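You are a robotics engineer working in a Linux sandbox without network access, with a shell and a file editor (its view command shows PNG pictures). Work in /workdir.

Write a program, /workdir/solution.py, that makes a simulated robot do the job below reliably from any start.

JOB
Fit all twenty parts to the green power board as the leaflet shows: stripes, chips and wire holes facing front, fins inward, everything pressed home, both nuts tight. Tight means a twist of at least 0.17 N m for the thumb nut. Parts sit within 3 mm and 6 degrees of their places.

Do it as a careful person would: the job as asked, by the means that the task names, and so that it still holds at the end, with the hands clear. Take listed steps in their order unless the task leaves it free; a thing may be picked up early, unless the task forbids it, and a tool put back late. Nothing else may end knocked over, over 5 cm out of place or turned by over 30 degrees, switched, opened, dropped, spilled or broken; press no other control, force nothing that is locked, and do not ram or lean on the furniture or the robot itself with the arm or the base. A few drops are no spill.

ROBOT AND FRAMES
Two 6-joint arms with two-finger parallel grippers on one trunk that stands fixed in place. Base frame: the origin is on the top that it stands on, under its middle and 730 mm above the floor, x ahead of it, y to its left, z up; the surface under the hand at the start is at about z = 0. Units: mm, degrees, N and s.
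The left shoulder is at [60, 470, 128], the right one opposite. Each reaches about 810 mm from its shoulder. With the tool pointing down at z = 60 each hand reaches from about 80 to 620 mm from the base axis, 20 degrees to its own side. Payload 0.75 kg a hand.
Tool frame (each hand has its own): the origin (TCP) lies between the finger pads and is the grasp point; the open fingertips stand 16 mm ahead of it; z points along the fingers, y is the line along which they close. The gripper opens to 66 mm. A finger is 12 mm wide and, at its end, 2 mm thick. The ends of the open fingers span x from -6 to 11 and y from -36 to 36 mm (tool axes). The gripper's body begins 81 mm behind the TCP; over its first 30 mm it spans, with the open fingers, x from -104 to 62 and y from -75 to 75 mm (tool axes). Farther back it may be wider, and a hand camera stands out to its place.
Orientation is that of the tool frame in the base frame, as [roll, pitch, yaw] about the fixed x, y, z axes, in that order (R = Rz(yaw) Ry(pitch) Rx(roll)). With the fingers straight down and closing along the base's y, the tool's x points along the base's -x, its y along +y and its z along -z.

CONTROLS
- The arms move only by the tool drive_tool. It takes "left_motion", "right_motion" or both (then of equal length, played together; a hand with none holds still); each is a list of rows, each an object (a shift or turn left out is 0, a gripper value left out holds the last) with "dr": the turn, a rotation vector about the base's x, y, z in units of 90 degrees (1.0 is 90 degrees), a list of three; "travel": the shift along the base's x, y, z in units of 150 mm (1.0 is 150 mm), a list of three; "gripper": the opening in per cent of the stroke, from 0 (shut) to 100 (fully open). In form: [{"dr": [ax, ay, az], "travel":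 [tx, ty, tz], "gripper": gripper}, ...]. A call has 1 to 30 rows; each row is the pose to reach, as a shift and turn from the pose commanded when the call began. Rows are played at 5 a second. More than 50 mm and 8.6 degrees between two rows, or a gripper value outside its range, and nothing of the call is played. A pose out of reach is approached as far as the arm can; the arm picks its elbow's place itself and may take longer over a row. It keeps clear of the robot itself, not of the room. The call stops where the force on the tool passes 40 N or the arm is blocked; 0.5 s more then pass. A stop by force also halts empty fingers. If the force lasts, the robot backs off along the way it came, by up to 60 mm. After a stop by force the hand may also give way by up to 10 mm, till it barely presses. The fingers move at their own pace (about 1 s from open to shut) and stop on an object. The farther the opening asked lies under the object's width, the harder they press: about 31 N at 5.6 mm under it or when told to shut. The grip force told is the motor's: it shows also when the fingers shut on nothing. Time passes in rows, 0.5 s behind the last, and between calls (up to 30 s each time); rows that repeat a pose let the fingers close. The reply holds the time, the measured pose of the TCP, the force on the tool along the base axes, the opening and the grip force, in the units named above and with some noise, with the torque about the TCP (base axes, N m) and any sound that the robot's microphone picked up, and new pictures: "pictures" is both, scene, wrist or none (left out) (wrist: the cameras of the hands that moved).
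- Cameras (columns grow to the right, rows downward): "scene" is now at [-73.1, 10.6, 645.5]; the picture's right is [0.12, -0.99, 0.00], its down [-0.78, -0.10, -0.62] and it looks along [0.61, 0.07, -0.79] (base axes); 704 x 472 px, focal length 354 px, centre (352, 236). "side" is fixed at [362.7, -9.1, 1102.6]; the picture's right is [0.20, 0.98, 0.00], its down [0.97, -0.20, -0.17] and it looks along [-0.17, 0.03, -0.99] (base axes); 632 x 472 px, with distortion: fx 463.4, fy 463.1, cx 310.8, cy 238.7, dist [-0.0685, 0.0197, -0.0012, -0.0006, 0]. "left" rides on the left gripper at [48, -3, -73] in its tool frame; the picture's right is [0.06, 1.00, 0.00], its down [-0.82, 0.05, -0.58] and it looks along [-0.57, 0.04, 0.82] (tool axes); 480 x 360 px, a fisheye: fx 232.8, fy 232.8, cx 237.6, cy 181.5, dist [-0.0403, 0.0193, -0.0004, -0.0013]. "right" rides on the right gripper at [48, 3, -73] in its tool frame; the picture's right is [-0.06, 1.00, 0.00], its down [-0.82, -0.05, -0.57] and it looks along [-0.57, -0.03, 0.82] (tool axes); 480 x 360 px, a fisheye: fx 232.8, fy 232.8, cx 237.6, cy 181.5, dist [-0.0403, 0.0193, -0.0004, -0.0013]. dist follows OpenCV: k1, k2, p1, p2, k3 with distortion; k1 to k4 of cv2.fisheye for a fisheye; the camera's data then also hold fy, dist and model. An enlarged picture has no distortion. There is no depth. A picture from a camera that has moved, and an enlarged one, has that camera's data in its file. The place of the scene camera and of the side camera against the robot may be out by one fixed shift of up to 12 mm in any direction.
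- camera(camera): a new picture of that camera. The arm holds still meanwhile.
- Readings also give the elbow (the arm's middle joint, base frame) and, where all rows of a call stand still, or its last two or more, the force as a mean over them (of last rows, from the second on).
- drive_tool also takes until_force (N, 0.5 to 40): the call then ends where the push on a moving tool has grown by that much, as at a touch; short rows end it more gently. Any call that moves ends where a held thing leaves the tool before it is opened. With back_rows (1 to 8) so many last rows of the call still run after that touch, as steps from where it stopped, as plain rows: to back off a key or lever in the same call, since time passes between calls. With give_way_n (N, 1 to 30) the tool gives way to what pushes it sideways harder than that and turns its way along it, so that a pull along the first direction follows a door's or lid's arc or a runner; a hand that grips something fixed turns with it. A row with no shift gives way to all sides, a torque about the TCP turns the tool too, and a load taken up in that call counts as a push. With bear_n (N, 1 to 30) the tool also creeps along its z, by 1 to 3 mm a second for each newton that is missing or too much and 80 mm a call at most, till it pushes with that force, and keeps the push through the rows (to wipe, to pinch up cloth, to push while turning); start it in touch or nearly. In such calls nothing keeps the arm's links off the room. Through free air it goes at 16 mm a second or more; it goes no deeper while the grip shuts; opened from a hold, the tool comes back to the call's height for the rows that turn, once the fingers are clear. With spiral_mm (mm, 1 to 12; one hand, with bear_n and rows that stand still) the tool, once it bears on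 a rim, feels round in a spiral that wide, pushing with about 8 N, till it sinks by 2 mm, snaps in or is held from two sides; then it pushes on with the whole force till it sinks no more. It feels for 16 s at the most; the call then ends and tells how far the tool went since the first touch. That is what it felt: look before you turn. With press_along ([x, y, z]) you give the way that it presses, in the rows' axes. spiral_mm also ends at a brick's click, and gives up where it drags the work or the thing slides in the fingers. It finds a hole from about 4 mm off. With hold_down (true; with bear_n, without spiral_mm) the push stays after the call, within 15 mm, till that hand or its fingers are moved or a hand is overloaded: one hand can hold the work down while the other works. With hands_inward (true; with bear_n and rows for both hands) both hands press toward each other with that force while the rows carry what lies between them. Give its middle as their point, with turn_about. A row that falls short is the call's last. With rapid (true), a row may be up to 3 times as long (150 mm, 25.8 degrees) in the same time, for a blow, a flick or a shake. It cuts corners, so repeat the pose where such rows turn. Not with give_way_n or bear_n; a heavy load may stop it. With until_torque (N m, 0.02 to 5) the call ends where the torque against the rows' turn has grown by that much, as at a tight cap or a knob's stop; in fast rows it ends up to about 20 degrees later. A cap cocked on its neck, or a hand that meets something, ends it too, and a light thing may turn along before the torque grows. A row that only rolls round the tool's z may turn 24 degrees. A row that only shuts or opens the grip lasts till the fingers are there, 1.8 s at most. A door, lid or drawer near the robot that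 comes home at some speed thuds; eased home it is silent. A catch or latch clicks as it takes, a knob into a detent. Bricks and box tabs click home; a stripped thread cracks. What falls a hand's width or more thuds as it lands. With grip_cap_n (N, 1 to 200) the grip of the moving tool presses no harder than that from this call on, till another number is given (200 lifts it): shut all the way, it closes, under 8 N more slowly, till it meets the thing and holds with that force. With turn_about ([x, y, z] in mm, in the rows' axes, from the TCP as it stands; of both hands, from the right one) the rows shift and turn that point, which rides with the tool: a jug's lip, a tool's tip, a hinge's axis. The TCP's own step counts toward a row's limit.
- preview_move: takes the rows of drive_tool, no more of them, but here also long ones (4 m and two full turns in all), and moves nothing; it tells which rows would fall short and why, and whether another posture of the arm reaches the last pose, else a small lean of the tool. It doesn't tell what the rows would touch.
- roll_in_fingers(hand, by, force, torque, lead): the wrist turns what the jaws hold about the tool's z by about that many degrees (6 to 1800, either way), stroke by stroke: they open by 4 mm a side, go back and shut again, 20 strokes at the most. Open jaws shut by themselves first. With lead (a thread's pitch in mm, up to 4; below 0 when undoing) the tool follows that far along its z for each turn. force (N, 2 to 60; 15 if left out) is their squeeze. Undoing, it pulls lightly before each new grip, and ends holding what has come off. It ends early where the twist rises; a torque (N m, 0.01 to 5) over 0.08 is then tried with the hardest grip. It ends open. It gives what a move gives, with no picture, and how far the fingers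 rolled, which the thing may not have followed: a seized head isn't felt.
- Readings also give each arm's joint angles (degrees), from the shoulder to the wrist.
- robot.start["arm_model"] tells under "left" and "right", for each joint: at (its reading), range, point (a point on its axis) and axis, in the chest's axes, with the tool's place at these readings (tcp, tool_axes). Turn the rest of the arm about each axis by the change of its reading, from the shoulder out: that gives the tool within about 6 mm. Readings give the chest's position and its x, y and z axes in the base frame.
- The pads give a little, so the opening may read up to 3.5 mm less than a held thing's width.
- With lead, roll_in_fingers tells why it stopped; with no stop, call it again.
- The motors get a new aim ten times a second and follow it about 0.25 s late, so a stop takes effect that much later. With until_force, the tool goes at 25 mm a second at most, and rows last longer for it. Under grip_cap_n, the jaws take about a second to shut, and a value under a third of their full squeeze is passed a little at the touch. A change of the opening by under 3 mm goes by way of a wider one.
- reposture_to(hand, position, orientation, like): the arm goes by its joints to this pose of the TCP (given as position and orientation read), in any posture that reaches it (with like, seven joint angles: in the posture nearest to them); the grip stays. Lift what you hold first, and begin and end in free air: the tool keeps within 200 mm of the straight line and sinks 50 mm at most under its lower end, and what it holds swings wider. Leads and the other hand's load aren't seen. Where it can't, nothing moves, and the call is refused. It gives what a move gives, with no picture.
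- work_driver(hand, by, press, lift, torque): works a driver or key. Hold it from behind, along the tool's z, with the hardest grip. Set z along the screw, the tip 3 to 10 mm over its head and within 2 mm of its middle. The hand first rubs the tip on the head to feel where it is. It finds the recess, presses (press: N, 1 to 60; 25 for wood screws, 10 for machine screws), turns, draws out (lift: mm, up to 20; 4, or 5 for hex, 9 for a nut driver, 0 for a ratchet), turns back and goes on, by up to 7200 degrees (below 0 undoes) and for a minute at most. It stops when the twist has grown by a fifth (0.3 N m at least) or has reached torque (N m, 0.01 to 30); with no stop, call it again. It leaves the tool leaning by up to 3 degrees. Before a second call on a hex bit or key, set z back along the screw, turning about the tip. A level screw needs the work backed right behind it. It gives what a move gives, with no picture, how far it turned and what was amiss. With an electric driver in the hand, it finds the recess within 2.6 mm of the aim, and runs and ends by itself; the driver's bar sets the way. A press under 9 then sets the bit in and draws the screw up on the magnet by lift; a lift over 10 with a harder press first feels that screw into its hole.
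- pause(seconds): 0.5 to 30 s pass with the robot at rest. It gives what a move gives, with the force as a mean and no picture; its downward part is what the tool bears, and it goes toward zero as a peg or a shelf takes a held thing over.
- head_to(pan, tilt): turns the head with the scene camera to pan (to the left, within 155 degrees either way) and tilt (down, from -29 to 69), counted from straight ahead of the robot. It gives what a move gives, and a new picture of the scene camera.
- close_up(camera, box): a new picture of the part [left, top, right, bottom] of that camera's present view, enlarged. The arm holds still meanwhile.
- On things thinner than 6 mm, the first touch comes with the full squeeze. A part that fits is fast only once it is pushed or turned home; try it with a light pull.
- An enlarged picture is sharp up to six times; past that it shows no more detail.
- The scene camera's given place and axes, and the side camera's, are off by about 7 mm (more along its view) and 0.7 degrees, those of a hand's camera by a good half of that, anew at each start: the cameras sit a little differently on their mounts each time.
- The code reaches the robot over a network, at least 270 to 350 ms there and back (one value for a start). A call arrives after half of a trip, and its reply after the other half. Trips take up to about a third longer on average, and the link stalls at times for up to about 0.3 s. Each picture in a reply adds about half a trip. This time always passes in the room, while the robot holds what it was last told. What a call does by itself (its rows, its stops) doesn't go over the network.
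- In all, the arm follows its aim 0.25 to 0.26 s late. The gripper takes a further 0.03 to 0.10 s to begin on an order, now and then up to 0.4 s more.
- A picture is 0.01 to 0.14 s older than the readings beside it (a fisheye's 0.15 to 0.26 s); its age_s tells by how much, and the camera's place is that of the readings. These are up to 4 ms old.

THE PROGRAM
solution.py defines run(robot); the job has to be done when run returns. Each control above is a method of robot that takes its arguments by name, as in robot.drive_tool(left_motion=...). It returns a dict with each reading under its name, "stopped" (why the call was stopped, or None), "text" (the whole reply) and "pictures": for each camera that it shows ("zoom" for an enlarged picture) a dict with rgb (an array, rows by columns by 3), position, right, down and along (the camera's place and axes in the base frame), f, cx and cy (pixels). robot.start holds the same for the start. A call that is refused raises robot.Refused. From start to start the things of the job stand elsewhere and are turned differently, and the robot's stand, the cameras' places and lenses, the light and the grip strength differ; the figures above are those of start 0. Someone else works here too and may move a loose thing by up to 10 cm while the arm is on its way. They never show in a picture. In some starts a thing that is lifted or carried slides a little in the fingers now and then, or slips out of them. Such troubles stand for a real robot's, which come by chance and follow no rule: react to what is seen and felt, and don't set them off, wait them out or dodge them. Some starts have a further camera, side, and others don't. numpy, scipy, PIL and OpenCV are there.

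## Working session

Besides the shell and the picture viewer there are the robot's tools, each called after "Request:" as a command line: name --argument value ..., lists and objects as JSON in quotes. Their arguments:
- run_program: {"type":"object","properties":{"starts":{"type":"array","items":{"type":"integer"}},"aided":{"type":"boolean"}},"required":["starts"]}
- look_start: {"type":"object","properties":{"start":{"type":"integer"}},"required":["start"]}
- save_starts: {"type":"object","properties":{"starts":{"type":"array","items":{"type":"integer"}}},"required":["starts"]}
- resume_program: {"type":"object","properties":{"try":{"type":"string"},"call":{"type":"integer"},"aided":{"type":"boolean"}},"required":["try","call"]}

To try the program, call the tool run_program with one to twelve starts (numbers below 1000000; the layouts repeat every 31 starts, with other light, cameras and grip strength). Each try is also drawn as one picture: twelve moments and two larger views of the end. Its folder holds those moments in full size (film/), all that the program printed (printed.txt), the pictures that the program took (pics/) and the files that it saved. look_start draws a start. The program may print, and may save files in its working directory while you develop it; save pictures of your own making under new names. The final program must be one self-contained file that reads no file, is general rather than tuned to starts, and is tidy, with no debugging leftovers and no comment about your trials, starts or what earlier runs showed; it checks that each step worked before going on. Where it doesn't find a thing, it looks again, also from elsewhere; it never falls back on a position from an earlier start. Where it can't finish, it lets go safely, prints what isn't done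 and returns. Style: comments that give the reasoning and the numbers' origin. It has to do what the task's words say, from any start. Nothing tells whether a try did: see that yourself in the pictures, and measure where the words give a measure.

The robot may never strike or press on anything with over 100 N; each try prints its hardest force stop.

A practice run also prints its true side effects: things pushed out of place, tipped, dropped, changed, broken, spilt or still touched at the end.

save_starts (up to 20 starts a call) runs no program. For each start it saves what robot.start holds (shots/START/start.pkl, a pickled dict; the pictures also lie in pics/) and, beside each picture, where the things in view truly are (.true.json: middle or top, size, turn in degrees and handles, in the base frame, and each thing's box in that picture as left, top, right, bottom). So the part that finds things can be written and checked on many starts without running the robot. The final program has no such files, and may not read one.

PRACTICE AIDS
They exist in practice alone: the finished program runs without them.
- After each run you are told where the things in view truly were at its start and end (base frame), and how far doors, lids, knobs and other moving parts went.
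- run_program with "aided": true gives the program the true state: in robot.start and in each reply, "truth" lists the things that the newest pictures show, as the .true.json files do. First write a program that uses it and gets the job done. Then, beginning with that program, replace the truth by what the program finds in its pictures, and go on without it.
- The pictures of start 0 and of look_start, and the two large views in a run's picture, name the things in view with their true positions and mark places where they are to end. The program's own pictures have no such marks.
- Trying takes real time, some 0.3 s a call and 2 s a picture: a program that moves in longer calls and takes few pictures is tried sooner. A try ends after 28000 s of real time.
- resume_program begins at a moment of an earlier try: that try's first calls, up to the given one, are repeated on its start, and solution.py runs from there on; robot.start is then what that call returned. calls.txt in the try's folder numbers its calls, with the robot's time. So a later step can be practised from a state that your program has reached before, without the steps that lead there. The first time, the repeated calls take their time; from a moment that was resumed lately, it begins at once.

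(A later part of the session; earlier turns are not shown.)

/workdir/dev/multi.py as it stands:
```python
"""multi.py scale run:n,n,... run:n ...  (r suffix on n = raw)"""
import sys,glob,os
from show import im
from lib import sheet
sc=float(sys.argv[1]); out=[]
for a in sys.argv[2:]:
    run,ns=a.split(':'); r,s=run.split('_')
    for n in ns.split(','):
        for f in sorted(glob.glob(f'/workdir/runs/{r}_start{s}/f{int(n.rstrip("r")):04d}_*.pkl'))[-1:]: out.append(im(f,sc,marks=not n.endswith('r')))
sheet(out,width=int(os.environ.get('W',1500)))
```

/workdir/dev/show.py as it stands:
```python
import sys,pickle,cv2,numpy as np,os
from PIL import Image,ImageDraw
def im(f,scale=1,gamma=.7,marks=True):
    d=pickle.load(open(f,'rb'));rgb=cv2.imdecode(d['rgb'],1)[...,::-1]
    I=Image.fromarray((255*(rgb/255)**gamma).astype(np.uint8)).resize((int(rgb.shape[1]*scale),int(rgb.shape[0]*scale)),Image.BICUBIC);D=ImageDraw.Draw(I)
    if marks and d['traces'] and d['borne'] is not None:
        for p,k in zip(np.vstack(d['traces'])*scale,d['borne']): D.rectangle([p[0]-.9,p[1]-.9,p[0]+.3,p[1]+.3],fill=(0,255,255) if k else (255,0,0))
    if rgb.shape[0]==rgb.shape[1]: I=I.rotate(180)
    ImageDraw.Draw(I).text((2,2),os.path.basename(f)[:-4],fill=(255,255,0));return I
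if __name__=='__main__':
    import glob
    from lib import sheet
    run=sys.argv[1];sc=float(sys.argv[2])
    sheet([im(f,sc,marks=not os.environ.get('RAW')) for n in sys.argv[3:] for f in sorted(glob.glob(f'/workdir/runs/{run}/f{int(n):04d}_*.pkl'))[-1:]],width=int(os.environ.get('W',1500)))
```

```bash
cd /workdir; sed -n 330,631p src/h_job.py; cat exp/full.py; cat src/z_dbg.py
```

```text
        cover, middle = taker.carried(taker.tool()), pose(*apply(T, part.shape.middle))
        for doubt in (doubt, 2.3 * doubt):
            view = taker.view(apply(inv(taker.tool()), corners(part.shape, T, 5 + 3 * doubt)))
            rough = Fit([view], giver.carried(T @ inv(giver.held[1])), cover, middle, [doubt] * 3 + [1.3 + doubt / 4] * 3)
            others, offered = giver.carried(rough.move @ T @ inv(giver.held[1]))
            fit = Fit([view], [offered], [others] + cover, rough.move @ middle, [1.2, 1.2, 1.2, 1.5, 1.5, 1.5])
            dbg_fit('meet', rough, view, np.r_[fit.quality, fit.step])  #DBG
            if fit.quality > 0.6 and rough.quality > 0.35 or rough.quality > 0.6:
                return fit.move @ rough.move @ T
        raise Trouble('the other hand does not see it')

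    def hand_over(self, part, giver, grip):
        taker, tips = grip.arm, TIPS[:3, 3]
        T = meeting(part, [(giver, inv(giver.held[1])), (taker, grip.pose)])
        if T is None:
            raise Trouble('the hands cannot meet')
        self.rise(giver)
        giver.meets = True
        giver.swing(T @ inv(giver.held[1]))
        self.measure_hold(giver, part, [], [1.5, 0.8, 3, 1.5, 3, 1.5])
        T = giver.tool() @ giver.held[1]
        over = -apply(inv(grip.pose @ TIPS), part.shape.points)[:, 2].min()
        taker.grip(grip.opening)
        taker.swing(T @ grip.pose @ pose(z=-over - 40))
        taker.meets = True
        # Neither arm has bearings in this posture, so the taker goes by what it sees of the part and the other's fingers.
        T = self.sight_offer(part, giver, taker, T, 8)
        for back, doubt in ((over + 8, 2.5), (7, 1.5)):
            taker.home_in(T @ grip.pose @ pose(z=-back), tips, 3, 3, 2)
            T = self.sight_offer(part, giver, taker, T, doubt)
        taker.home_in(T @ grip.pose, tips, 1.5)
        giver.check_hold()
        self.shut_on(taker, part, T, grip)
        giver.held = None
        giver.grip(opened(giver.get('opening')))
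        self.park(giver)
        self.measure_hold(taker, part, [], [2, 1, 2, 3, 3, 3])

    def fetch(self, part):
        """Gives the arm that then holds the part ready for fitting."""
        if part.state == 'stray': dbg_state('stray%d' % self.bench.parts.index(part), self)  #DBG
        route = self.choose_route(part)
        for grip in filter(None, reversed(route)):
            self.call_up(grip.arm)
        self.pick(part, route[0])
        if not route[-1]:
            self.rise(route[0].arm)
            self.measure_hold(route[0].arm, part, [], [2, 1, 3, 3, 3, 3])
            raise Trouble('it has to be gripped anew')
        for held, grip in zip(route, route[1:]):
            self.hand_over(part, held.arm, grip)
        return route[-1].arm

    def lay_down(self, arm):
        """Puts what the hand holds on the bare table, if possible on a side that it rests on."""
        (shape, held), things = arm.held, self.bench.everything()
        spots = [pose(x, y, 0, yaw) for x, y in self.bench.bare() if y * arm.sense < 0 for yaw in range(0, 360, 30)]
        ways = [way @ inv(held) for way, rests in ways_to_lie(shape) if rests and slant((way @ inv(held))[:3, 2], (0, 0, -1)) < 48]

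        def cost(T):
            T = raised(T, 3 - self.lowest(arm, T))
            return (strain(arm, T, opened(arm.get('opening')), things) + 0.05 * slant(T[:3, 2], (0, 0, -1))
                    - 0.3 * gap(apply(T @ held, shape.points), things[:-1]))

        T = min((spot @ way for spot in spots for way in ways or [DOWN]), key=cost)
        self.travel(arm, raised(T, 12 - self.lowest(arm, T)))
        arm.move(raised(T, 1 - self.lowest(arm, T)), pace=5, free=False)
        arm.held = None
        arm.grip(opened(arm.get('opening')))


class Fitting(Fetching):
    """Putting a part into its place."""

    def sight_place(self, arm, part, doubt):
        self.bearings(arm, 'board', self.bench.place(part))
        return self.measure_hold(arm, part, self.bench.on('board'), doubt)

    def turn_round(self, arm, part, double):
        """Takes it that the held part is this double of what it seemed, and offers it to its place that way."""
        arm.held = (part.shape, arm.held[1] @ double)
        note('  TURNED ROUND')  #DBG
        if strain(arm, self.over_place(arm, part, 0), opened(arm.get('opening'), 8), self.bench.on('board')) == np.inf:
            raise Trouble('it is held the wrong way round')
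        self.travel(arm, self.over_place(arm, part, part.travel + 24))

    def over_place(self, arm, part, height):
        """The tool's pose that holds the part so high over its place."""
        return raised(self.bench.place(part), height) @ inv(arm.held[1])

    def height(self, arm, part):
        return (inv(self.bench.place(part)) @ arm.tool() @ arm.held[1])[2, 3]

    def sink(self, arm, part):
        """Lowers the part step by step till it is home or stands on something. Gives its height then."""
        height = self.height(arm, part)
        while True:
            goal = max(height - 7, part.stop - 1)
            arm.move(self.over_place(arm, part, goal), pace=5, free=False)
            before, height = height, self.height(arm, part)
            note('    sink', unstep(inv(self.bench.place(part)) @ arm.tool() @ arm.held[1]), arm.get('force'))  #DBG
            if height < part.stop + 1 or before - height < 2 or height - goal > 4:
                return height

    def snapped(self):
        """A part snaps as it goes home, and pops if it is pulled out again."""
        return self.link.heard.rfind('snap') > self.link.heard.rfind('pop')

    def press_home(self, arm, part):
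        """Presses a part that has found its holes. A clip takes 12 to 15 N, other parts next to nothing."""
        home = raised(arm.tool(), min(0, part.stop - self.height(arm, part)))
        for force in (12, 18, 25) if part.snaps else (6, 14):
            if not self.snapped():
                arm.press(home, force, arm.held[1][:3, 3])
                note('    pressed', force, self.height(arm, part), arm.get('mean force'), self.link.heard)  #DBG
            if self.snapped() or not part.snaps:
                # The fingers may hide too much of it. Then their depth has to tell, till they have let go.
                deep = force > 10 and self.height(arm, part) < part.stop + 1
                arm.slacken()
                if self.snapped() or self.sits(arm, part, part.stop, deep):
                    return True
        return False

    def insert(self, arm, part):
        self.link.heard = ''
        self.travel(arm, self.over_place(arm, part, part.travel + 24))
        upright = [turn for turn in part.doubles if turn[2, 2] > 0.99]
        if part.strayed and upright:
            view, tool = self.sight_place(arm, part, [1.5, 0.8, 3, 1.5, 3, 1.5]), arm.tool()
            poses = [tool @ arm.held[1] @ turn for turn in (np.eye(4), *upright)]
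            if best := likeliest(view, part.shape, poses, self.bench.on('board') + view.cover):
                self.turn_round(arm, part, upright[best - 1])
        for count, spiral in enumerate((3, 4, 5, 4)):
            # What tells the two ways round apart may be hidden, as the relay's pins are.
            if count == 2 and part.strayed and part.keyed:
                self.turn_round(arm, part, pose(yaw=180))
            self.sight_place(arm, part, [1.5, 0.8, 3, 1.5, 3, 1.5])
            arm.home_in(self.over_place(arm, part, part.travel + 8), arm.held[1][:3, 3], 2, 3)
            self.sight_place(arm, part, [0.7, 0.5, 1.5, 1, 1.5, 1])
            arm.home_in(self.over_place(arm, part, part.travel + 4), arm.held[1][:3, 3], 0.8, 3, 4)
            if self.sink(arm, part) > part.travel - 2.5 and not self.snapped():
                arm.drive([arm.command] * 3, bear_n=15 if part.snaps else 9, spiral_mm=spiral, press_along=[0, 0, -1])
                note('    SPIRAL', self.height(arm, part))  #DBG
                if not self.snapped() and part.stop + 4 < self.height(arm, part) < part.travel - 2:
                    self.sink(arm, part)
            if (self.snapped() or self.height(arm, part) < part.travel - 1.5) and self.press_home(arm, part):
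                arm.held, part.T, part.state = None, raised(self.bench.place(part), part.stop), 'set'
                return
            note('    RETRY')  #DBG
            arm.move(raised(arm.tool(), part.travel + 12 - self.height(arm, part)), pace=6, free=False)
        raise Trouble('it would not go in')

    def stroke(self, arm, friction):
        """Turns the gripped nut as far as the wrist goes. Tells whether it became tight."""
        start, twists = arm.tool()[:2, 3], [0.0]
        while arm.rolled() < ROLL - 8:
            if twists[-1] < 0.08 and not arm.roll(ROLL - arm.rolled(), until_torque=0.15)['stopped']:
                friction.append(float(arm.get('ft_torque')[2]))
                break
            # A stop may have other causes, so the twist is read while the nut is turned on slowly.
            arm.roll(6, pace=3)
            twists.append(arm.get('ft_torque')[2] - np.clip(np.median(friction or [0.08]), 0.03, 0.12))
            note('    twist %.2f' % twists[-1], np.round(friction, 2), arm.rolled(), arm.get('opening'), norm(arm.tool()[:2, 3] - start))  #DBG
            if min(twists[-2:]) > TIGHT - 0.04 and twists[-1] + twists[-2] > 2 * TIGHT:
                return True
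            # Fingers that slip on the nut soon slide off it.
            if twists[-1] < max(twists) - 0.07 or norm(arm.tool()[:2, 3] - start) > 4:
                break
        return False

    def screw(self, arm, part):
        """Runs the nut down with strokes of the wrist. The robot's own rolling wanders off so low a nut."""
        place, axis, friction = self.bench.place(part), (0, 0, TIPS[2, 3]), []
        height = part.T[2, 3] - place[2, 3]

        def around_nut():
            """The nut has to lie on the wrist's axis, which passes a little beside the fingertips' middle."""
            return pose(*apply(place, (0, 0, height + 6)), yaw_of(arm.tool() @ DOWN)) @ DOWN @ pose(z=-axis[2])

        for _ in range(18):
            if arm.get('opening') > 28:
                arm.home_in(around_nut(), axis, 1.2, 2, 4)
                arm.grip(0)
            if not 18 < arm.get('opening') < 26:
                raise Trouble('the fingers did not get the nut')
            if height > part.stop - 1.5:
                arm.press(arm.tool(), 3, axis)            # till the thread has caught, the nut only lies on its post
            else:
                arm.slacken()
            tight = self.stroke(arm, friction)
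            arm.slacken(opening=36)
            if not tight:
                if norm(arm.miss(around_nut(), axis)[:2]) > 3:
                    arm.home_in(around_nut(), axis, 2, 4)
                arm.roll(-ROLL - arm.rolled())
            off = self.seat(arm, part, height)
            if off is None or norm(off[:2]) > 2.5:
                raise Trouble('the nut is not on its post')
            height = off[2]
            note('    nut at %.2f' % height, tight)  #DBG
            if tight and height < 1.2:
                return
        raise Trouble('the nut would not screw down')

    def let_go(self, arm, part):
        if arm.get('gripper_force') > 5:
            arm.grip(arm.get('opening') + 9)
        over = self.bench.place(part)[2, 3] + part.top + 12 - (arm.tool() @ TIPS)[2, 3]
        arm.move(raised(arm.tool(), over), pace=10, free=False)
        if not self.sits(arm, part):
            raise Trouble('it does not sit right')


class Job(Fitting):
    def prepare(self):
        for attempt, tilt in enumerate((56, 50, 62)):
            try:
                for arm in self.arms.values():
                    self.park(arm)
                    arm.measure_mount()
                return self.bench.survey(tilt)
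            except Trouble:
                if attempt == 2:
                    raise

    def holder(self):
        return next((arm for arm in self.arms.values() if arm.held), None)

    def free_hands(self):
        """Lets go of everything, so that nothing falls, and lifts the hands clear."""
        for arm in sorted(self.arms.values(), key=lambda arm: bool(arm.held)):
            if arm.held:
                self.lay_down(arm)
            elif arm.get('gripper_force') > 5 and arm.get('opening') > 0.3:
                arm.slacken(opening=arm.get('opening') + 9)
            self.park(arm)

    def attempt(self, part):
        """Fits a part from whatever state it is in."""
        if part.state == 'lost':
            self.free_hands()
            self.locate(part)
        if part.state == 'set':
            arm = self.return_to(part)
        else:
            arm = self.fetch(part)
            self.insert(arm, part)
        if part.stop:
            self.screw(arm, part)
        self.let_go(arm, part)
        part.T, part.state = self.bench.place(part), 'fitted'

    def return_to(self, part):
        """Brings an open hand back over a part that is in its place already. Gives the arm."""
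        grips = fitting_grips(part, self.arms.values(), self.bench)
        if not grips:
            raise Trouble('no grip reaches it')
        arm, tool = grips[0].arm, part.T @ grips[0].pose
        self.call_up(arm)
        self.travel(arm, raised(tool, part.top + 12), max(grips[0].opening, 36))
        self.bearings(arm, 'board', part.T)
        return arm

    def complete(self, part):
        for attempt in range(12):
            try:
                return self.attempt(part)
            except Trouble as trouble:
                note('TROUBLE', part.name, trouble); print('TROUBLE', DBG.n, part.name, trouble)  #DBG
                part.state, reason = 'stray' if isinstance(trouble, Mistaken) else 'lost', trouble
                if 'bearings' in str(trouble):
                    for arm in self.arms.values():
                        arm.fixes = arm.fixes[:1]
        raise Trouble(f'{part.name}: {reason}')

    def inspect(self):
        """Looks over the board for parts that have left their places. What the head doubts, a hand looks at."""
        bench = self.bench
        for arm in self.arms.values():
            self.park(arm)
        view = bench.view(corners(bench.shapes['board'], bench.T['board'], 10))
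        for part in bench.parts:
            if part.state == 'fitted':
                fit = Fit([view], [(part.shape, part.T)], bench.on('board', part), part.T, [0.7, 0.7, 1, 2, 2, 2])
                if fit.quality < 0.62 or norm(fit.step[:3]) > 2.5:
                    dbg_fit('inspect', fit, view); note('DOUBTED', part.name)  #DBG
                    if not self.sits(self.hover(part.T[:3, 3], CLEAR + 22), part):
                        part.state = 'lost'

    def undone(self):
        return [part for part in self.bench.parts if part.state != 'fitted']

    def assemble(self):
        """Fits the parts in their order. One that has fallen may have knocked others out."""
        for _ in range(30):
            if not self.undone():
                return
            part = self.undone()[0]
            dbg_state('before%d' % self.bench.parts.index(part), self)  #DBG
            self.complete(part)
            if part.strayed or not self.undone():
                self.inspect()
def run(robot):
    job = Job(robot)
    try:
        job.prepare()
        DBG.views = True  #DBG
        job.assemble()
    except Trouble as trouble:
        print('Stopped:', trouble)
    for _ in range(3):
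        with contextlib.suppress(Trouble):
            job.free_hands()
            break
    dbg_fit('end', Fit([], [], [], np.eye(4), [1] * 6), job.bench.view(corners(job.bench.shapes['board'], job.bench.T['board'], 10)))  #DBG
    if job.undone():
        print('Not fitted:', ', '.join(part.name for part in job.undone()))
import pickle as _pk, time as _tm
from PIL import Image as _Im, ImageDraw as _Dr
np.set_printoptions(precision=2, suppress=True, linewidth=200)
class DBG:
    data = []; n = 0; pics = 0; t = 0.0; save = True; views = False; norock = False; all = False; askew = 0; log = open('log.txt', 'w')
def note(*a):
    print(DBG.n, '%.0fs' % DBG.t, *a, file=DBG.log, flush=True)
def dbg_call(name, kw, r):
    DBG.n += 1; DBG.t = r.get('time_s', DBG.t)
    if name in ('close_up', 'camera', 'head_to', 'preview_move'):
        if r.get('heard'): note('   heard', r['heard'])
        return
    h = kw.get('hand') or ('left' if 'left_motion' in kw else 'right')
    opts = {k: v for k, v in kw.items() if not k.endswith('_motion')}
    note('  ', name[:5], h[0], len(kw.get(h + '_motion', [])), opts or '', r[h + '_position'], 'F', r[h + '_force'], 'o', r[h + '_opening'], r[h + '_gripper_force'], r['stopped'] or '', *[f'{k}={v}' for k, v in r.items() if not k.startswith(('left_', 'right_', 'chest', 'head', 'text', 'time_s', 'stopped', 'pictures')) and 'joints allow' not in k], *([r[h + '_mean force']] if h + '_mean force' in r and 'bear_n' in kw else []))
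def dbg_fit(tag, fit, view, extra=''):
    note('  fit', tag, 'q%.2f' % fit.quality, fit.count, fit.step, extra if len(extra) else '', '+-', fit.error)
    if DBG.save:
        _pk.dump(dict(riders=[own for _, own in view.riders], T=view.T, f=view.f, centre=view.centre, traces=[(t.pixels.astype(np.float32)) for t in getattr(fit, 'traces', [])], borne=getattr(fit, 'borne', None), rgb=cv2.imencode('.jpg', view.raw[..., ::-1], [1, 93])[1]), open(f'f{DBG.n:04d}_{tag}.pkl', 'wb'))
def dbg_state(tag, obj):
    link = obj.link; robot = link.robot; link.robot = None; rd = link.reading
    link.reading = {k: v for k, v in rd.items() if k != 'pictures'}
    try: _pk.dump(obj.dump(), open(f's{DBG.n:04d}_{tag}.state', 'wb'))
    finally: link.robot = robot; link.reading = rd
IDS = {(399, 444): 31, (313, 389): 32, (325, 367): 33, (274, 316): 34, (361, 424): 35, (340, 323): 36, (313, 278): 37, (283, 309): 38, (307, 285): 39, (401, 393): 40, (248, 387): 41, (392, 448): 42}
def start_id(robot):
    p = robot.start['left_position']; k = min(IDS, key=lambda k: abs(k[0] - p[0]) + abs(k[1] - p[1])); return IDS[k]
def dbg_pack(view):
    return dict(T=view.T, f=view.f, centre=view.centre, traces=[], borne=None, rgb=cv2.imencode('.jpg', view.raw[..., ::-1], [1, 95])[1])
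def dbg_unpack(d):
    return View(dict(rgb=cv2.imdecode(d['rgb'], 1)[..., ::-1].copy(), f=d['f'], cx=d['centre'][0], cy=d['centre'][1]), d['T'])
```

```bash
cd /workdir; cat src/b_see.py
```

```text
# ------------------------------------------------------------------------------------------------
# Finding modelled things in pictures
# ------------------------------------------------------------------------------------------------

def camera_pose(picture):
    T = np.eye(4)
    T[:3, :3] = Rotation.from_matrix(np.array([picture[k] for k in ('right', 'down', 'along')]).T).as_matrix()
    T[:3, 3] = picture['position']
    return T


class View:
    """A picture without distortion, the pose that its camera is taken to have, and what rides along with it."""

    def __init__(self, picture, T, riders=()):
        self.riders = [(shape, inv(T) @ own) for shape, own in riders]
        self.rgb = cv2.GaussianBlur(picture['rgb'].astype(np.float32), (0, 0), 0.7)
        self.f, self.centre, self.T = picture['f'], np.array([picture['cx'], picture['cy']]), T
        self.size = np.array(self.rgb.shape[1::-1])
        self.raw = picture['rgb']  #DBG

    @property
    def cover(self):
        return [(shape, self.T @ own) for shape, own in self.riders]

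    def project(self, points):
        p = apply(inv(self.T), points)
        return self.f * p[..., :2] / np.maximum(p[..., 2:], 1.0) + self.centre

    def rays(self, pixels):
        d = np.c_[(pixels - self.centre) / self.f, np.ones(len(pixels))] @ self.T[:3, :3].T
        return d / norm(d, axis=1)[:, None]

    def holds(self, pixels, margin=3):
        return ((pixels > margin) & (pixels < self.size - margin)).all(-1)

    def read(self, pixels):
        """Colours at a two-dimensional array of places; a pixel's middle lies at .5."""
        return cv2.remap(self.rgb, (pixels - 0.5).astype(np.float32), None, cv2.INTER_CUBIC,
                         borderMode=cv2.BORDER_REPLICATE)


def tint(rgb):
    """Log colour, with brightness counting little: it changes with shade, the hue hardly does."""
    logs = np.log(np.maximum(rgb, 0) + 12)
    return logs - 0.6 * logs.mean(-1, keepdims=True)


class Trace:
    """Points on the edges of `things` that the view should show, and the edges found near them."""

    def __init__(self, view, things, others, spacing=4.0, most=900):
        self.view = view
        eye, ends, self.source = view.T[:3, 3], [], []
        for shape, T in things:
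            towards = apply(inv(T), eye) - shape.points[shape.ends[:, 0]]
            lit = (shape.faces * towards[:, None]).sum(2) > 0
            shown = shape.ends[(lit[:, 0] != lit[:, 1]) | (shape.sharp & lit.all(1))]
            ends.append(apply(T, shape.points)[shown])
            self.source.append(shown)
        ends = np.vstack(ends)
        depth = apply(inv(view.T), ends.mean(1))[:, 2]
        pixels = view.project(ends)
        seen = (depth > 20) & (pixels.max(1) > 0).all(1) & (pixels.min(1) < view.size).all(1)
        across = np.cross(ends[:, 1] - ends[:, 0], (ends.mean(1) - eye) / norm(ends.mean(1) - eye, axis=1)[:, None])
        lengths = np.r_[0, np.cumsum(seen * norm(across, axis=1) * view.f / np.maximum(depth, 20))]
        marks = np.arange(spacing / 2, lengths[-1], spacing)
        edge = np.searchsorted(lengths, marks) - 1
        share = (marks - lengths[edge]) / (lengths[edge + 1] - lengths[edge])
        direction = ends[edge, 1] - ends[edge, 0]
        points = ends[edge, 0] + share[:, None] * direction
        pixels = view.project(points)
        along = view.project(points + 1e-3 * direction) - pixels
        normals = along[:, ::-1] * (1, -1) / np.maximum(norm(along, axis=1), 1e-12)[:, None]
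        keep = np.nonzero(view.holds(pixels))[0]
        sides = np.vstack([pixels[keep] + s * normals[keep] for s in (0, -1, 1)])
        distance, colour, _ = cast(things + others, eye, view.rays(sides))
        free = np.nonzero(distance[:len(keep)] > norm(points[keep] - eye, axis=1) - 0.3)[0]
        free = free[np.linspace(0, len(free) - 1, min(most, len(free))).astype(int)]
        keep, colour = keep[free], colour.reshape(3, -1, 3)[:, free]
        self.points, self.pixels, self.normals = points[keep], pixels[keep], normals[keep]
        self.edge, self.share = edge[keep], share[keep]
        self.contrast = tint(colour[2]) - tint(colour[1])

    def slopes(self, pivot):
        """How far each point moves across its edge, in pixels, per unit of a step made at `pivot`."""
        local = apply(inv(pivot), self.points)
        moved = [self.view.project(apply(pivot @ step(0.01 * e), local)) for e in np.eye(6)]
        return np.stack([((m - self.pixels) * self.normals).sum(1) / 0.01 for m in moved], 1)

    def measure(self, reach, folds=True):
        """Offsets and weights of the likeliest edges within `reach` pixels of each point.

        Folds within one colour are faint and would be drawn to a stronger edge next to them, so
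        they are of use only once the pose is nearly right.
        """
        s = np.arange(-reach - 3, reach + 4.0)
        line = self.pixels[:, None] + s[:, None] * self.normals[:, None]
        aside = self.normals[:, None, ::-1] * (1, -1)
        rgb = sum(self.view.read(line + t * aside) for t in (-1.5, 0, 1.5)) / 3
        rise = norm(rgb[:, 3:-1] - rgb[:, 1:-3], axis=2)
        left, mid, right = rise[:, :-2], rise[:, 1:-1], rise[:, 2:]
        peak = (mid > left) & (mid >= right) & self.view.holds(line[:, 3:-3], 1)
        offset = s[3:-3] + 0.5 * (left - right) / np.minimum(left - 2 * mid + right, -1e-6)
        strength = (mid / (rgb[:, 3:-3].mean(2) + 40)) ** 2
        # An edge between two known colours has to change the right way; a fold may change either way.
        change = tint(rgb[:, 5:-1]) - tint(rgb[:, 1:-5])
        contrast = np.nan_to_num(self.contrast)[:, None]
        agree = (change * contrast).sum(2) / (norm(change, axis=2) * norm(contrast, axis=2) + 1e-6)
        known = norm(contrast, axis=2) > 0.05
        self.sure = known[:, 0] | np.isnan(self.contrast[:, 0])
        trust = np.where(known, np.clip(0.35 + 0.8 * agree, 0.03, 1), np.where(self.sure[:, None], 0.7, 0.3 * folds))
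        weight = peak * trust * strength / (strength + 0.12 ** 2)
        best = np.argsort(-weight, axis=1)[:, :5 + int(reach) // 8]
        return np.take_along_axis(offset * peak, best, 1), np.take_along_axis(weight, best, 1)


def match(slopes, offsets, weights, blur, starts, stiffness, centre):
    """Moves each of the steps `starts` to where the edges agree best; gives them and their scores.

    Each point is drawn to the found edges within about `blur` pixels; a spring of the given
    stiffness ties the step to `centre`. Neighbouring points err together, so they count a fraction.
    """
    steps, count = starts, 0.3
    for _ in range(4):
        gap = offsets - (steps @ slopes.T)[..., None]
        pull = weights * np.exp(-0.5 * (gap / blur) ** 2)
        total = pull.sum(2) + 0.15
        hold = count * pull.sum(2) / total / blur ** 2
        information = np.einsum('hn,ni,nj->hij', hold, slopes, slopes, optimize=True) + stiffness
        force = count * ((pull * gap).sum(2) / total / blur ** 2) @ slopes - (steps - centre) @ stiffness
        steps = steps + np.linalg.solve(information, force[..., None])[..., 0]
    spring = 0.5 * np.einsum('hi,ij,hj->h', steps - centre, stiffness, steps - centre)
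    return steps, count * np.log(total / 0.15).sum(1) - spring, information


class Fit:
    """Shifts and turns `things` as one until their edges lie on those in the views.

    `sigma` is how far they may be off, as a step (mm, degrees) made at the pose `pivot`. The result
    has `move` (to multiply their poses with), `step`, `error` (its standard deviations), `count`
    (the edge points in view) and `quality` (the share of them that the picture bears out).
    """

    def __init__(self, views, things, others, pivot, sigma):
        sigma = np.array(sigma, float)
        stiffness = np.diag(sigma ** -2.0)
        self.step, self.error, self.move = np.zeros(6), sigma, np.eye(4)
        self.count = self.quality = self.score = 0
        random = np.random.default_rng(0)
        for stage in range(4):
            moved = [(shape, self.move @ T) for shape, T in things]
            self.traces = [Trace(view, moved, others, most=(350, 500, 900, 900)[stage]) for view in views]
            self.traces = [t for t in self.traces if len(t.points) > 8]
            if not self.traces:
                return
            slopes = np.vstack([t.slopes(self.move @ pivot) for t in self.traces])
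            width = (1.0, 0.25, 0.0, 0.0)[stage]
            doubt = np.percentile(norm(slopes * sigma, axis=1), 80) * width
            found = [t.measure(int(np.clip(2.5 * doubt, 5, 90)), folds=stage == 3) for t in self.traces]
            offsets, weights = (np.vstack(f) for f in zip(*found))
            steps, blur = np.zeros((1, 6)), max(doubt / 4, (1.5, 1.5, 1.5, 0.9)[stage])
            if width:
                # Try many steps drawn from the doubt, and follow the most promising ones.
                steps = np.vstack([steps, random.normal(size=(1500, 6)) * sigma * width])
                grid = np.arange(-100, 101.0)
                table = (weights[:, None] * np.exp(-0.5 * ((offsets[:, None] - grid[:, None]) / blur) ** 2)).sum(2)
                at = np.clip((steps @ slopes.T).round().astype(int) + 100, 0, 200)
                scores = np.log(table + 0.15)[np.arange(len(slopes)), at].sum(1)
                steps = steps[np.r_[0, np.argsort(-scores)[:24]]]
            while True:
                steps, scores, information = match(slopes, offsets, weights, blur, steps, stiffness, -self.step)
                best = np.argsort(-scores)[:max(4, len(steps) * 2 // 3)]
                steps, scores, information = steps[best], scores[best], information[best]
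                if blur <= (2.5, 1.2, 0.8, 0.6)[stage]:
                    break
                blur *= 0.65
            self.step = unstep(step(self.step) @ step(steps[0]))
            self.move = pivot @ step(self.step) @ inv(pivot)
        sure = np.concatenate([t.sure for t in self.traces])
        gap = offsets - (slopes @ steps[0])[:, None]
        self.borne = (weights * (np.abs(gap) < 1.2)).max(1) > 0.25
        self.count, self.quality = sure.sum(), self.borne[sure].sum() / max(sure.sum(), 1)
        self.error, self.score = np.sqrt(np.diag(inv(information[0]))), scores[0]


def find(view, things, pivot, reach, yaws, grain, ground=(), cover=()):
    """Rough search for `things` within `reach` of `pivot`, turned about it by any of `yaws`.

    The picture is redrawn as seen from above on the plane of the pivot, at `grain` mm a pixel, and
    compared by colour with the model drawn the same way, on a rim of `ground`; what `cover` hides is
    left out. Gives (misfit, move) pairs, the best first.
    """
    eye, origin = view.T[:3, 3], pivot[:3, 3]
    corners = np.vstack([apply(T, shape.points) for shape, T in things])
    cast_down = eye + (corners - eye) * ((origin[2] - eye[2]) / (corners[:, 2:] - eye[2]))
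    half = min(int(norm(cast_down - origin, axis=1).max() / grain) + 4, 80)
    shift = int(reach / grain)

    def plane(n):
        x, y = np.mgrid[-n:n + 1, -n:n + 1] * grain
        return origin + np.stack([x, y, 0 * x], -1)

    pixels = view.project(plane(half + shift))
    hidden = cast(cover, eye, view.rays(pixels.reshape(-1, 2)))[2].reshape(pixels.shape[:2]) >= 0
    seen = cv2.erode((view.holds(pixels) & ~hidden).astype(np.float32), np.ones((3, 3)))
    image = cv2.GaussianBlur(tint(view.read(pixels)), (0, 0), 0.6) * seen[..., None]
    rays = plane(half).reshape(-1, 3) - eye
    rays /= norm(rays, axis=1)[:, None]
    results = []
    for yaw in yaws:
        turn = pose(*origin, yaw) @ pose(*-origin)
        _, colour, which = cast([(shape, turn @ T) for shape, T in things] + list(ground), eye, rays)
        mask = ((which >= 0) & (which < len(things))).reshape(2 * half + 1, -1).astype(np.float32)
        if ground:
            mask = cv2.dilate(mask, np.ones((7, 7))) * (which >= 0).reshape(mask.shape)
        model = (np.nan_to_num(tint(colour)).reshape(*mask.shape, 3) * mask[..., None]).astype(np.float32)

        def total(a, b):
            return cv2.matchTemplate(a.astype(np.float32), b.astype(np.float32), cv2.TM_CCORR)

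        # Mean squared difference over the pixels in view, less most of what a colour cast explains.
        count = total(seen, mask)
        square = total((image ** 2).sum(2), mask) - 2 * total(image, model) + total(seen, (model ** 2).sum(2))
        count_safe = np.maximum(count, 1)
        bias = sum((total(image[..., c], mask) - total(seen, model[..., c])) ** 2 for c in range(3))
        misfit = (square - 0.7 * bias / count_safe) / count_safe
        misfit[count < max(0.6 * count.max(), 1)] = np.inf
        i, j = np.unravel_index(np.argmin(misfit), misfit.shape)
        results.append((misfit[i, j], pose((i - shift) * grain, (j - shift) * grain) @ turn))
    return sorted(results, key=lambda r: r[0])


class Surprise:
    """Which of a grid of pixels look more like a lost thing than like the `known` things.

    `before` is an earlier view from the same place and the things that have left it since; it
    explains what has no model. `gain` holds one map for each of the thing's colours.
    """

    def __init__(self, view, pixels, shape, known, before=None):
        eye, self.rays = view.T[:3, 3], view.rays(pixels.reshape(-1, 2))
        self.distance, expected, _ = cast(known, eye, self.rays)
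        seen = tint(view.read(pixels)).reshape(-1, 3)
        plain = (expected == FOAM).all(1) | (expected == GREEN).all(1)
        gauge = plain if plain.sum() > 200 else np.isfinite(self.distance)
        if gauge.any():
            seen -= np.median((seen - tint(expected))[gauge], 0)
        unlike = np.nan_to_num(norm(seen - tint(expected), axis=1), nan=0.3)
        if before:
            earlier, gone = before
            change = seen - tint(earlier.read(earlier.project(eye + 500 * self.rays).reshape(pixels.shape))).reshape(-1, 3)
            change = norm(change - np.median(change, 0), axis=1)
            unlike = np.where(cast(gone, eye, self.rays)[2] >= 0, unlike, np.minimum(unlike, change))
        self.palette = np.unique(shape.colours, axis=0)
        misfit = norm(seen[:, None] - tint(self.palette), axis=2)
        gain = (unlike[:, None] - misfit) / np.maximum(2 * np.maximum(unlike[:, None], misfit), 1)
        self.gain = (gain * view.holds(pixels, 0).reshape(-1, 1)).reshape(*pixels.shape[:2], -1)


def spots(view, shape, known, before=None, count=5):
    """The points on the known things in front of which the lost thing is likeliest seen, and how plainly."""
    pixels = np.stack(np.meshgrid(*(np.arange(1.0, size, 2) for size in view.size)), -1)
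    surprise = Surprise(view, pixels, shape, known, before)
    points = (view.T[:3, 3] + surprise.rays * np.minimum(surprise.distance, 1e4)[:, None]).reshape(*pixels.shape[:2], 3)
    radius = shape.radius * view.f / np.median(surprise.distance) / 2
    gain = np.maximum(surprise.gain.max(2), -0.1) * np.isfinite(surprise.distance).reshape(pixels.shape[:2])
    gain = cv2.GaussianBlur(gain, (0, 0), 0.3 * radius)
    for _ in range(count):
        i, j = np.unravel_index(np.argmax(gain), gain.shape)
        if gain[i, j] < 0.03:
            return
        yield gain[i, j], points[i, j]
        gain[norm(pixels - pixels[i, j], axis=2) < 3 * radius] = 0


def square(middle, half, grain):
    return middle + grain * np.stack(np.meshgrid(*[np.arange(-half, half + 1)] * 2), -1)


def colour_judge(view, shape, known, centre, distance):
    """A function that shifts a pose seen at the pixel `centre` to where its colours fit: gives score and pixel."""
    half, shift = 15, 13
    grain = 1.15 * shape.radius * view.f / distance / half
    surprise = Surprise(view, square(centre, half + shift, grain), shape, known)
    # A known thing that stands in front may hide it.
    hidden = (surprise.distance < distance - shape.radius / 2).reshape(*surprise.gain.shape[:2], 1)
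    gain = np.where(hidden, np.maximum(surprise.gain, 0), surprise.gain)
    gain = (gain + gain.max(2, keepdims=True)) / 2          # the grid is too coarse to hit a fin's colour each time
    pixels, rays = square(centre, shift, grain).reshape(-1, 2), view.rays(square(centre, half, grain).reshape(-1, 2))
    windows = np.lib.stride_tricks.sliding_window_view(gain, (2 * half + 1, 2 * half + 1), (0, 1)).reshape(len(pixels), -1)

    def judge(T):
        colour = cast([(shape, T)], view.T[:3, 3], rays)[1]
        scores = windows @ (colour == surprise.palette[:, None]).all(2).ravel()
        return scores.max(), pixels[np.argmax(scores)]
    return judge


def edge_maps(rgb, spread):
    """For each of twelve directions, how plainly an edge across it shows within `spread` pixels, from 0 to 1."""
    down, right = np.gradient(np.log(np.maximum(rgb, 0) + 40).astype(np.float32), axis=(0, 1))
    power, maps = (down ** 2 + right ** 2).sum(2) + 1e-9, []
    for angle in np.radians(np.arange(0, 180, 15)):
        share = ((right * np.cos(angle) + down * np.sin(angle)) ** 2).sum(2) / power
        plain = cv2.GaussianBlur(share ** 8 * power / (power + 0.04 ** 2), (0, 0), 1)
        maps.append(cv2.GaussianBlur(cv2.dilate(plain, np.ones((2 * spread + 1,) * 2)), (0, 0), 2))
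    return np.array(maps)


def edge_judge(view, shape, known, centre, distance):
    """The same by the edges that the known things don't explain. Bare metal takes on the colours around it."""
    half, shift = 160, 60
    grain = shape.radius * view.f / distance / shift
    pixels = square(centre, half, grain)
    drawn = np.nan_to_num(cast(known, view.T[:3, 3], view.rays(pixels.reshape(-1, 2)))[1]).reshape(len(pixels), -1, 3)
    maps = edge_maps(view.read(pixels), 3) * view.holds(pixels) * (1 - edge_maps(cv2.GaussianBlur(drawn, (0, 0), 1), 5))
    maps -= maps.mean(0) + 0.05                             # clutter has edges in all directions
    shifts = square(0, shift // 4, 4).reshape(-1, 2)

    def judge(T):
        trace = Trace(view, [(shape, T)], [], spacing=6 * grain, most=300)
        cells = np.clip(((trace.pixels - centre) / grain).round().astype(int), shift - half, half - shift) + half
        ways = (np.degrees(np.arctan2(trace.normals[:, 1], trace.normals[:, 0])) / 15).round().astype(int) % 12
        # Many edges in one direction, such as fins, tell little more than a few.
        scores = maps[ways, cells[:, 1] + shifts[:, 1:], cells[:, 0] + shifts[:, :1]] @ np.bincount(ways)[ways] ** -0.5
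        return scores.max(), centre + grain * shifts[np.argmax(scores)]
    return judge


def guesses(view, shape, ways, spot, ground, known):
    """The likeliest poses of a thing seen in front of the point `spot` that lies at the height `ground`.

    Each way to lie is drawn at every 15 degrees and shifted over the picture.
    """
    eye, centre, best = view.T[:3, 3], view.project(spot), []

    def on_ray(pixel, height):
        ray = view.rays(pixel[None])[0]
        return eye + ray * (height - eye[2]) / ray[2]

    def lying(pixel, way, yaw):
        return pose(*on_ray(pixel, ground + apply(way, shape.middle)[2])[:2], ground, yaw) @ way

    for method, count in ((colour_judge, 7), (edge_judge, 14)):
        judge, found = method(view, shape, known, centre, norm(on_ray(centre, ground + 12) - eye)), []
        for (way, rests), yaw in itertools.product(ways, range(0, 360, 15)):
            score, pixel = judge(lying(centre, way, yaw))
            found.append((score * (1.0 if rests else 0.92), lying(pixel, way, yaw)))
        for _, T in sorted(found, key=lambda f: -f[0])[:300]:
            # Of poses that differ little, or only by the thing's own likeness to itself, the first will do.
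            if len(best) < count and all(unlikeness(shape, T, other) > 0.12 * shape.radius for other in best):
                best.append(T)
    return best


def window(view, points, count):
    """A grid of pixels over the points, and the area in square millimetres that each stands for."""
    pixels = view.project(points)
    area = np.prod(np.ptp(pixels, axis=0) / count * norm(points.mean(0) - view.T[:3, 3]) / view.f)
    return np.stack(np.meshgrid(*np.linspace(pixels.min(0), pixels.max(0), count).T), -1), area


def explained(view, shape, T, known):
    """The area that a thing at T shows, and how much better it explains the colours there than the known things do."""
    pixels, area = window(view, corners(shape, T, 0.7 * shape.radius), 80)      # what lies around it gauges the light
    surprise = Surprise(view, pixels, shape, known)
    distance, colour, _ = cast([(shape, T)], view.T[:3, 3], surprise.rays)
    own = (colour[:, None] == surprise.palette).all(2) & (distance < surprise.distance)[:, None]
    gain = surprise.gain.reshape(own.shape)[own]
    return area * len(gain), gain.sum() / max(len(gain), 1)


def likeliest(view, shape, poses, others, credit=0.0):
    """Of poses at which a thing has much the same outline, the index of the one whose colours fit best.

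    The first is kept unless another explains clearly more, by the worth of a few square millimetres.
    `credit` is what else speaks for each pose, in the same measure.
    """
    eye, (grid, area) = view.T[:3, 3], window(view, corners(shape, poses[0], 6), 120)
    rays, seen = view.rays(grid.reshape(-1, 2)), tint(view.read(grid)).reshape(-1, 3)
    drawn = np.array([tint(cast([(shape, T), *others], eye, rays)[1]) for T in poses])
    telling = (np.ptp(drawn, axis=0).max(1) > 0.1) & view.holds(grid).ravel()
    misfits, credit = area * np.minimum(norm(seen - drawn, axis=2), 0.8)[:, telling], credit + np.zeros(len(poses))
    best = int(np.argmin(misfits.sum(1) - credit))
    first, other = misfits[[0, best]][:, misfits[0] != misfits[best]].sum(1)
    note('  likeliest', misfits.sum(1), credit - credit[0], best, '%.1f %.1f' % (first, other))  #DBG
    return best if other - credit[best] < 0.85 * first - credit[0] - 1.5 else 0


def pins_seen(view, shape, T, others):
    """From 1 if thin streaks show where the pose puts pins in sight, to -1 if none does; 0 if that can't be told.

    A pin stands out from both its sides by 0.3 to 1.2 in log colour, plain ground by less than 0.15.
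    """
    pins = tuple(k for k, solid in enumerate(shape.solids) if solid.colour == STEEL and shape.centres[k, 2] < -2)
    eye, marks = view.T[:3, 3], []
    for k in pins:
        points = apply(T, shape.centres[k] + [(0, 0, z) for z in (-1.5, -0.5, 0.5)])
        across = np.cross(T[:3, 2], points[0] - eye)
        pixels = view.project(points[:, None] + np.arange(-3, 3.1, 0.25)[:, None] * across / norm(across))
        front, ground, _ = cast([(shape.without(pins), T), *others], eye, view.rays(pixels[:, 4:21:2].reshape(-1, 2)))
        if view.holds(pixels).all() and front.min() > norm(points - eye, axis=1).max() and not np.ptp(ground, axis=0).any():
            logs = np.log(np.maximum(view.read(pixels), 0).mean(0) + 12)
            left, right = logs[7:-7] - logs[:-14], logs[7:-7] - logs[14:]
            marks.append((np.minimum(norm(left, axis=1), norm(right, axis=1)) * ((left * right).sum(1) > 0)).max())
    return np.percentile(np.clip((np.array(marks or [0.2]) - 0.2) / 0.15, -1, 1), 75)


def unlikeness(shape, A, B):
    """How far the corners of a thing's solids at pose A lie from the nearest of their colour at pose B."""
    groups = [np.vstack([s.points for s in shape.solids if s.colour == colour]) for colour in {s.colour for s in shape.solids}]
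    return max(cdist(apply(A, points), apply(B, points)).min(1).mean() for points in groups)
```

```bash
cd /workdir; grep -n "fuse" src/*.py | head -20; cat dev/off.py; cd dev; python multi.py 1.0 041_19:197,259,298,197r,259r,298r
```

```text
src/c_models.py:103:def fuse():
src/c_models.py:105:    r, end, cap = P('fuse.r', 5.1), P('fuse.l', 19), P('fuse.c', 10.5)
src/c_models.py:107:    tube = turned([(P('fuse.t', 4.9), -cap), (P('fuse.t', 4.9), cap)], (200, 195, 175))
src/d_arm.py:38:        except self.robot.Refused as refusal:
src/d_arm.py:39:            raise Trouble(f'the robot refused: {refusal}') from refusal
src/e_kit.py:87:        Part('fuse', fuse(), 'right', pose(-78, 77, 12), pose(-82, -64, 9.2), [pinch(9.6, 90, -4)],
"""Offline access to saved fits of a run."""
from lib import *
import re
def note(*a):
    if os.environ.get("NOTE"): print("   ",*a,flush=True)
def dbg_fit(*a,**k): pass
class DBG: all=False
for _f in ('d_arm','e_kit','f_bench','g_plan','h_job'):
    exec(compile(open(f'/workdir/src/{_f}.py').read(),f'/workdir/src/{_f}.py','exec'))
def unpack(d):
    rgb=cv2.imdecode(d['rgb'],1)[...,::-1].copy()
    p=dict(rgb=rgb,f=d['f'],cx=d['centre'][0],cy=d['centre'][1]); v=View(p,d['T']); v.pic=p; v.name=''; return v
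def saved(f):
    v=unpack(pickle.load(open(f,'rb'))); v.name=f.split('runs/')[-1][:-4]; return v
def shot(run,n):
    return saved(sorted(glob.glob(f'/workdir/runs/{run}/f{n:04d}_*.pkl'))[-1])
def state(run,k):
    return pickle.load(open(sorted(glob.glob(f'/workdir/runs/{run}/s*_'+(f'before{k}' if isinstance(k,int) else k)+'.state'))[0],'rb'))
def vec(l): return np.array(re.search(r'\[([^\]]*)\]',l).group(1).split(),float)
def section(run,name):
    out=[];on=False
    for l in open(f'/workdir/runs/{run}/log.txt'):
        if ' GRIP ' in l: on=name in l
        if on: out.append(l)
    return out
def job_from(d):
    job=Job.__new__(Job); job.link=None; b=job.bench=Bench(None); job.arms={}
    if 'rest' in d:
        r=d['rest']; b.T=dict(board=r['board_T'],**r['mat_T']); b.head,b.eye=r['head'],r['eye']
    else:
        b.__dict__.update(d['bench']); b.first_views=[unpack(v) for v in d['views']]
    for p,st in zip(b.parts,d['parts']): p.T,p.state=st[0],st[1].replace('loose','packed')
    for side,v in d['arms'].items():
        a=job.arms[side]=Arm.__new__(Arm); a.__dict__.update(v); a.held=None; a.sense=np.sign(a.axes[0,2]); a.ready=pose(270,-270*a.sense,230)@DOWN
        a.fixes=[(q,e if len(e)==9 else a.least_error(q,a.forward(q+e))) for q,e in a.fixes]
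    return job
```

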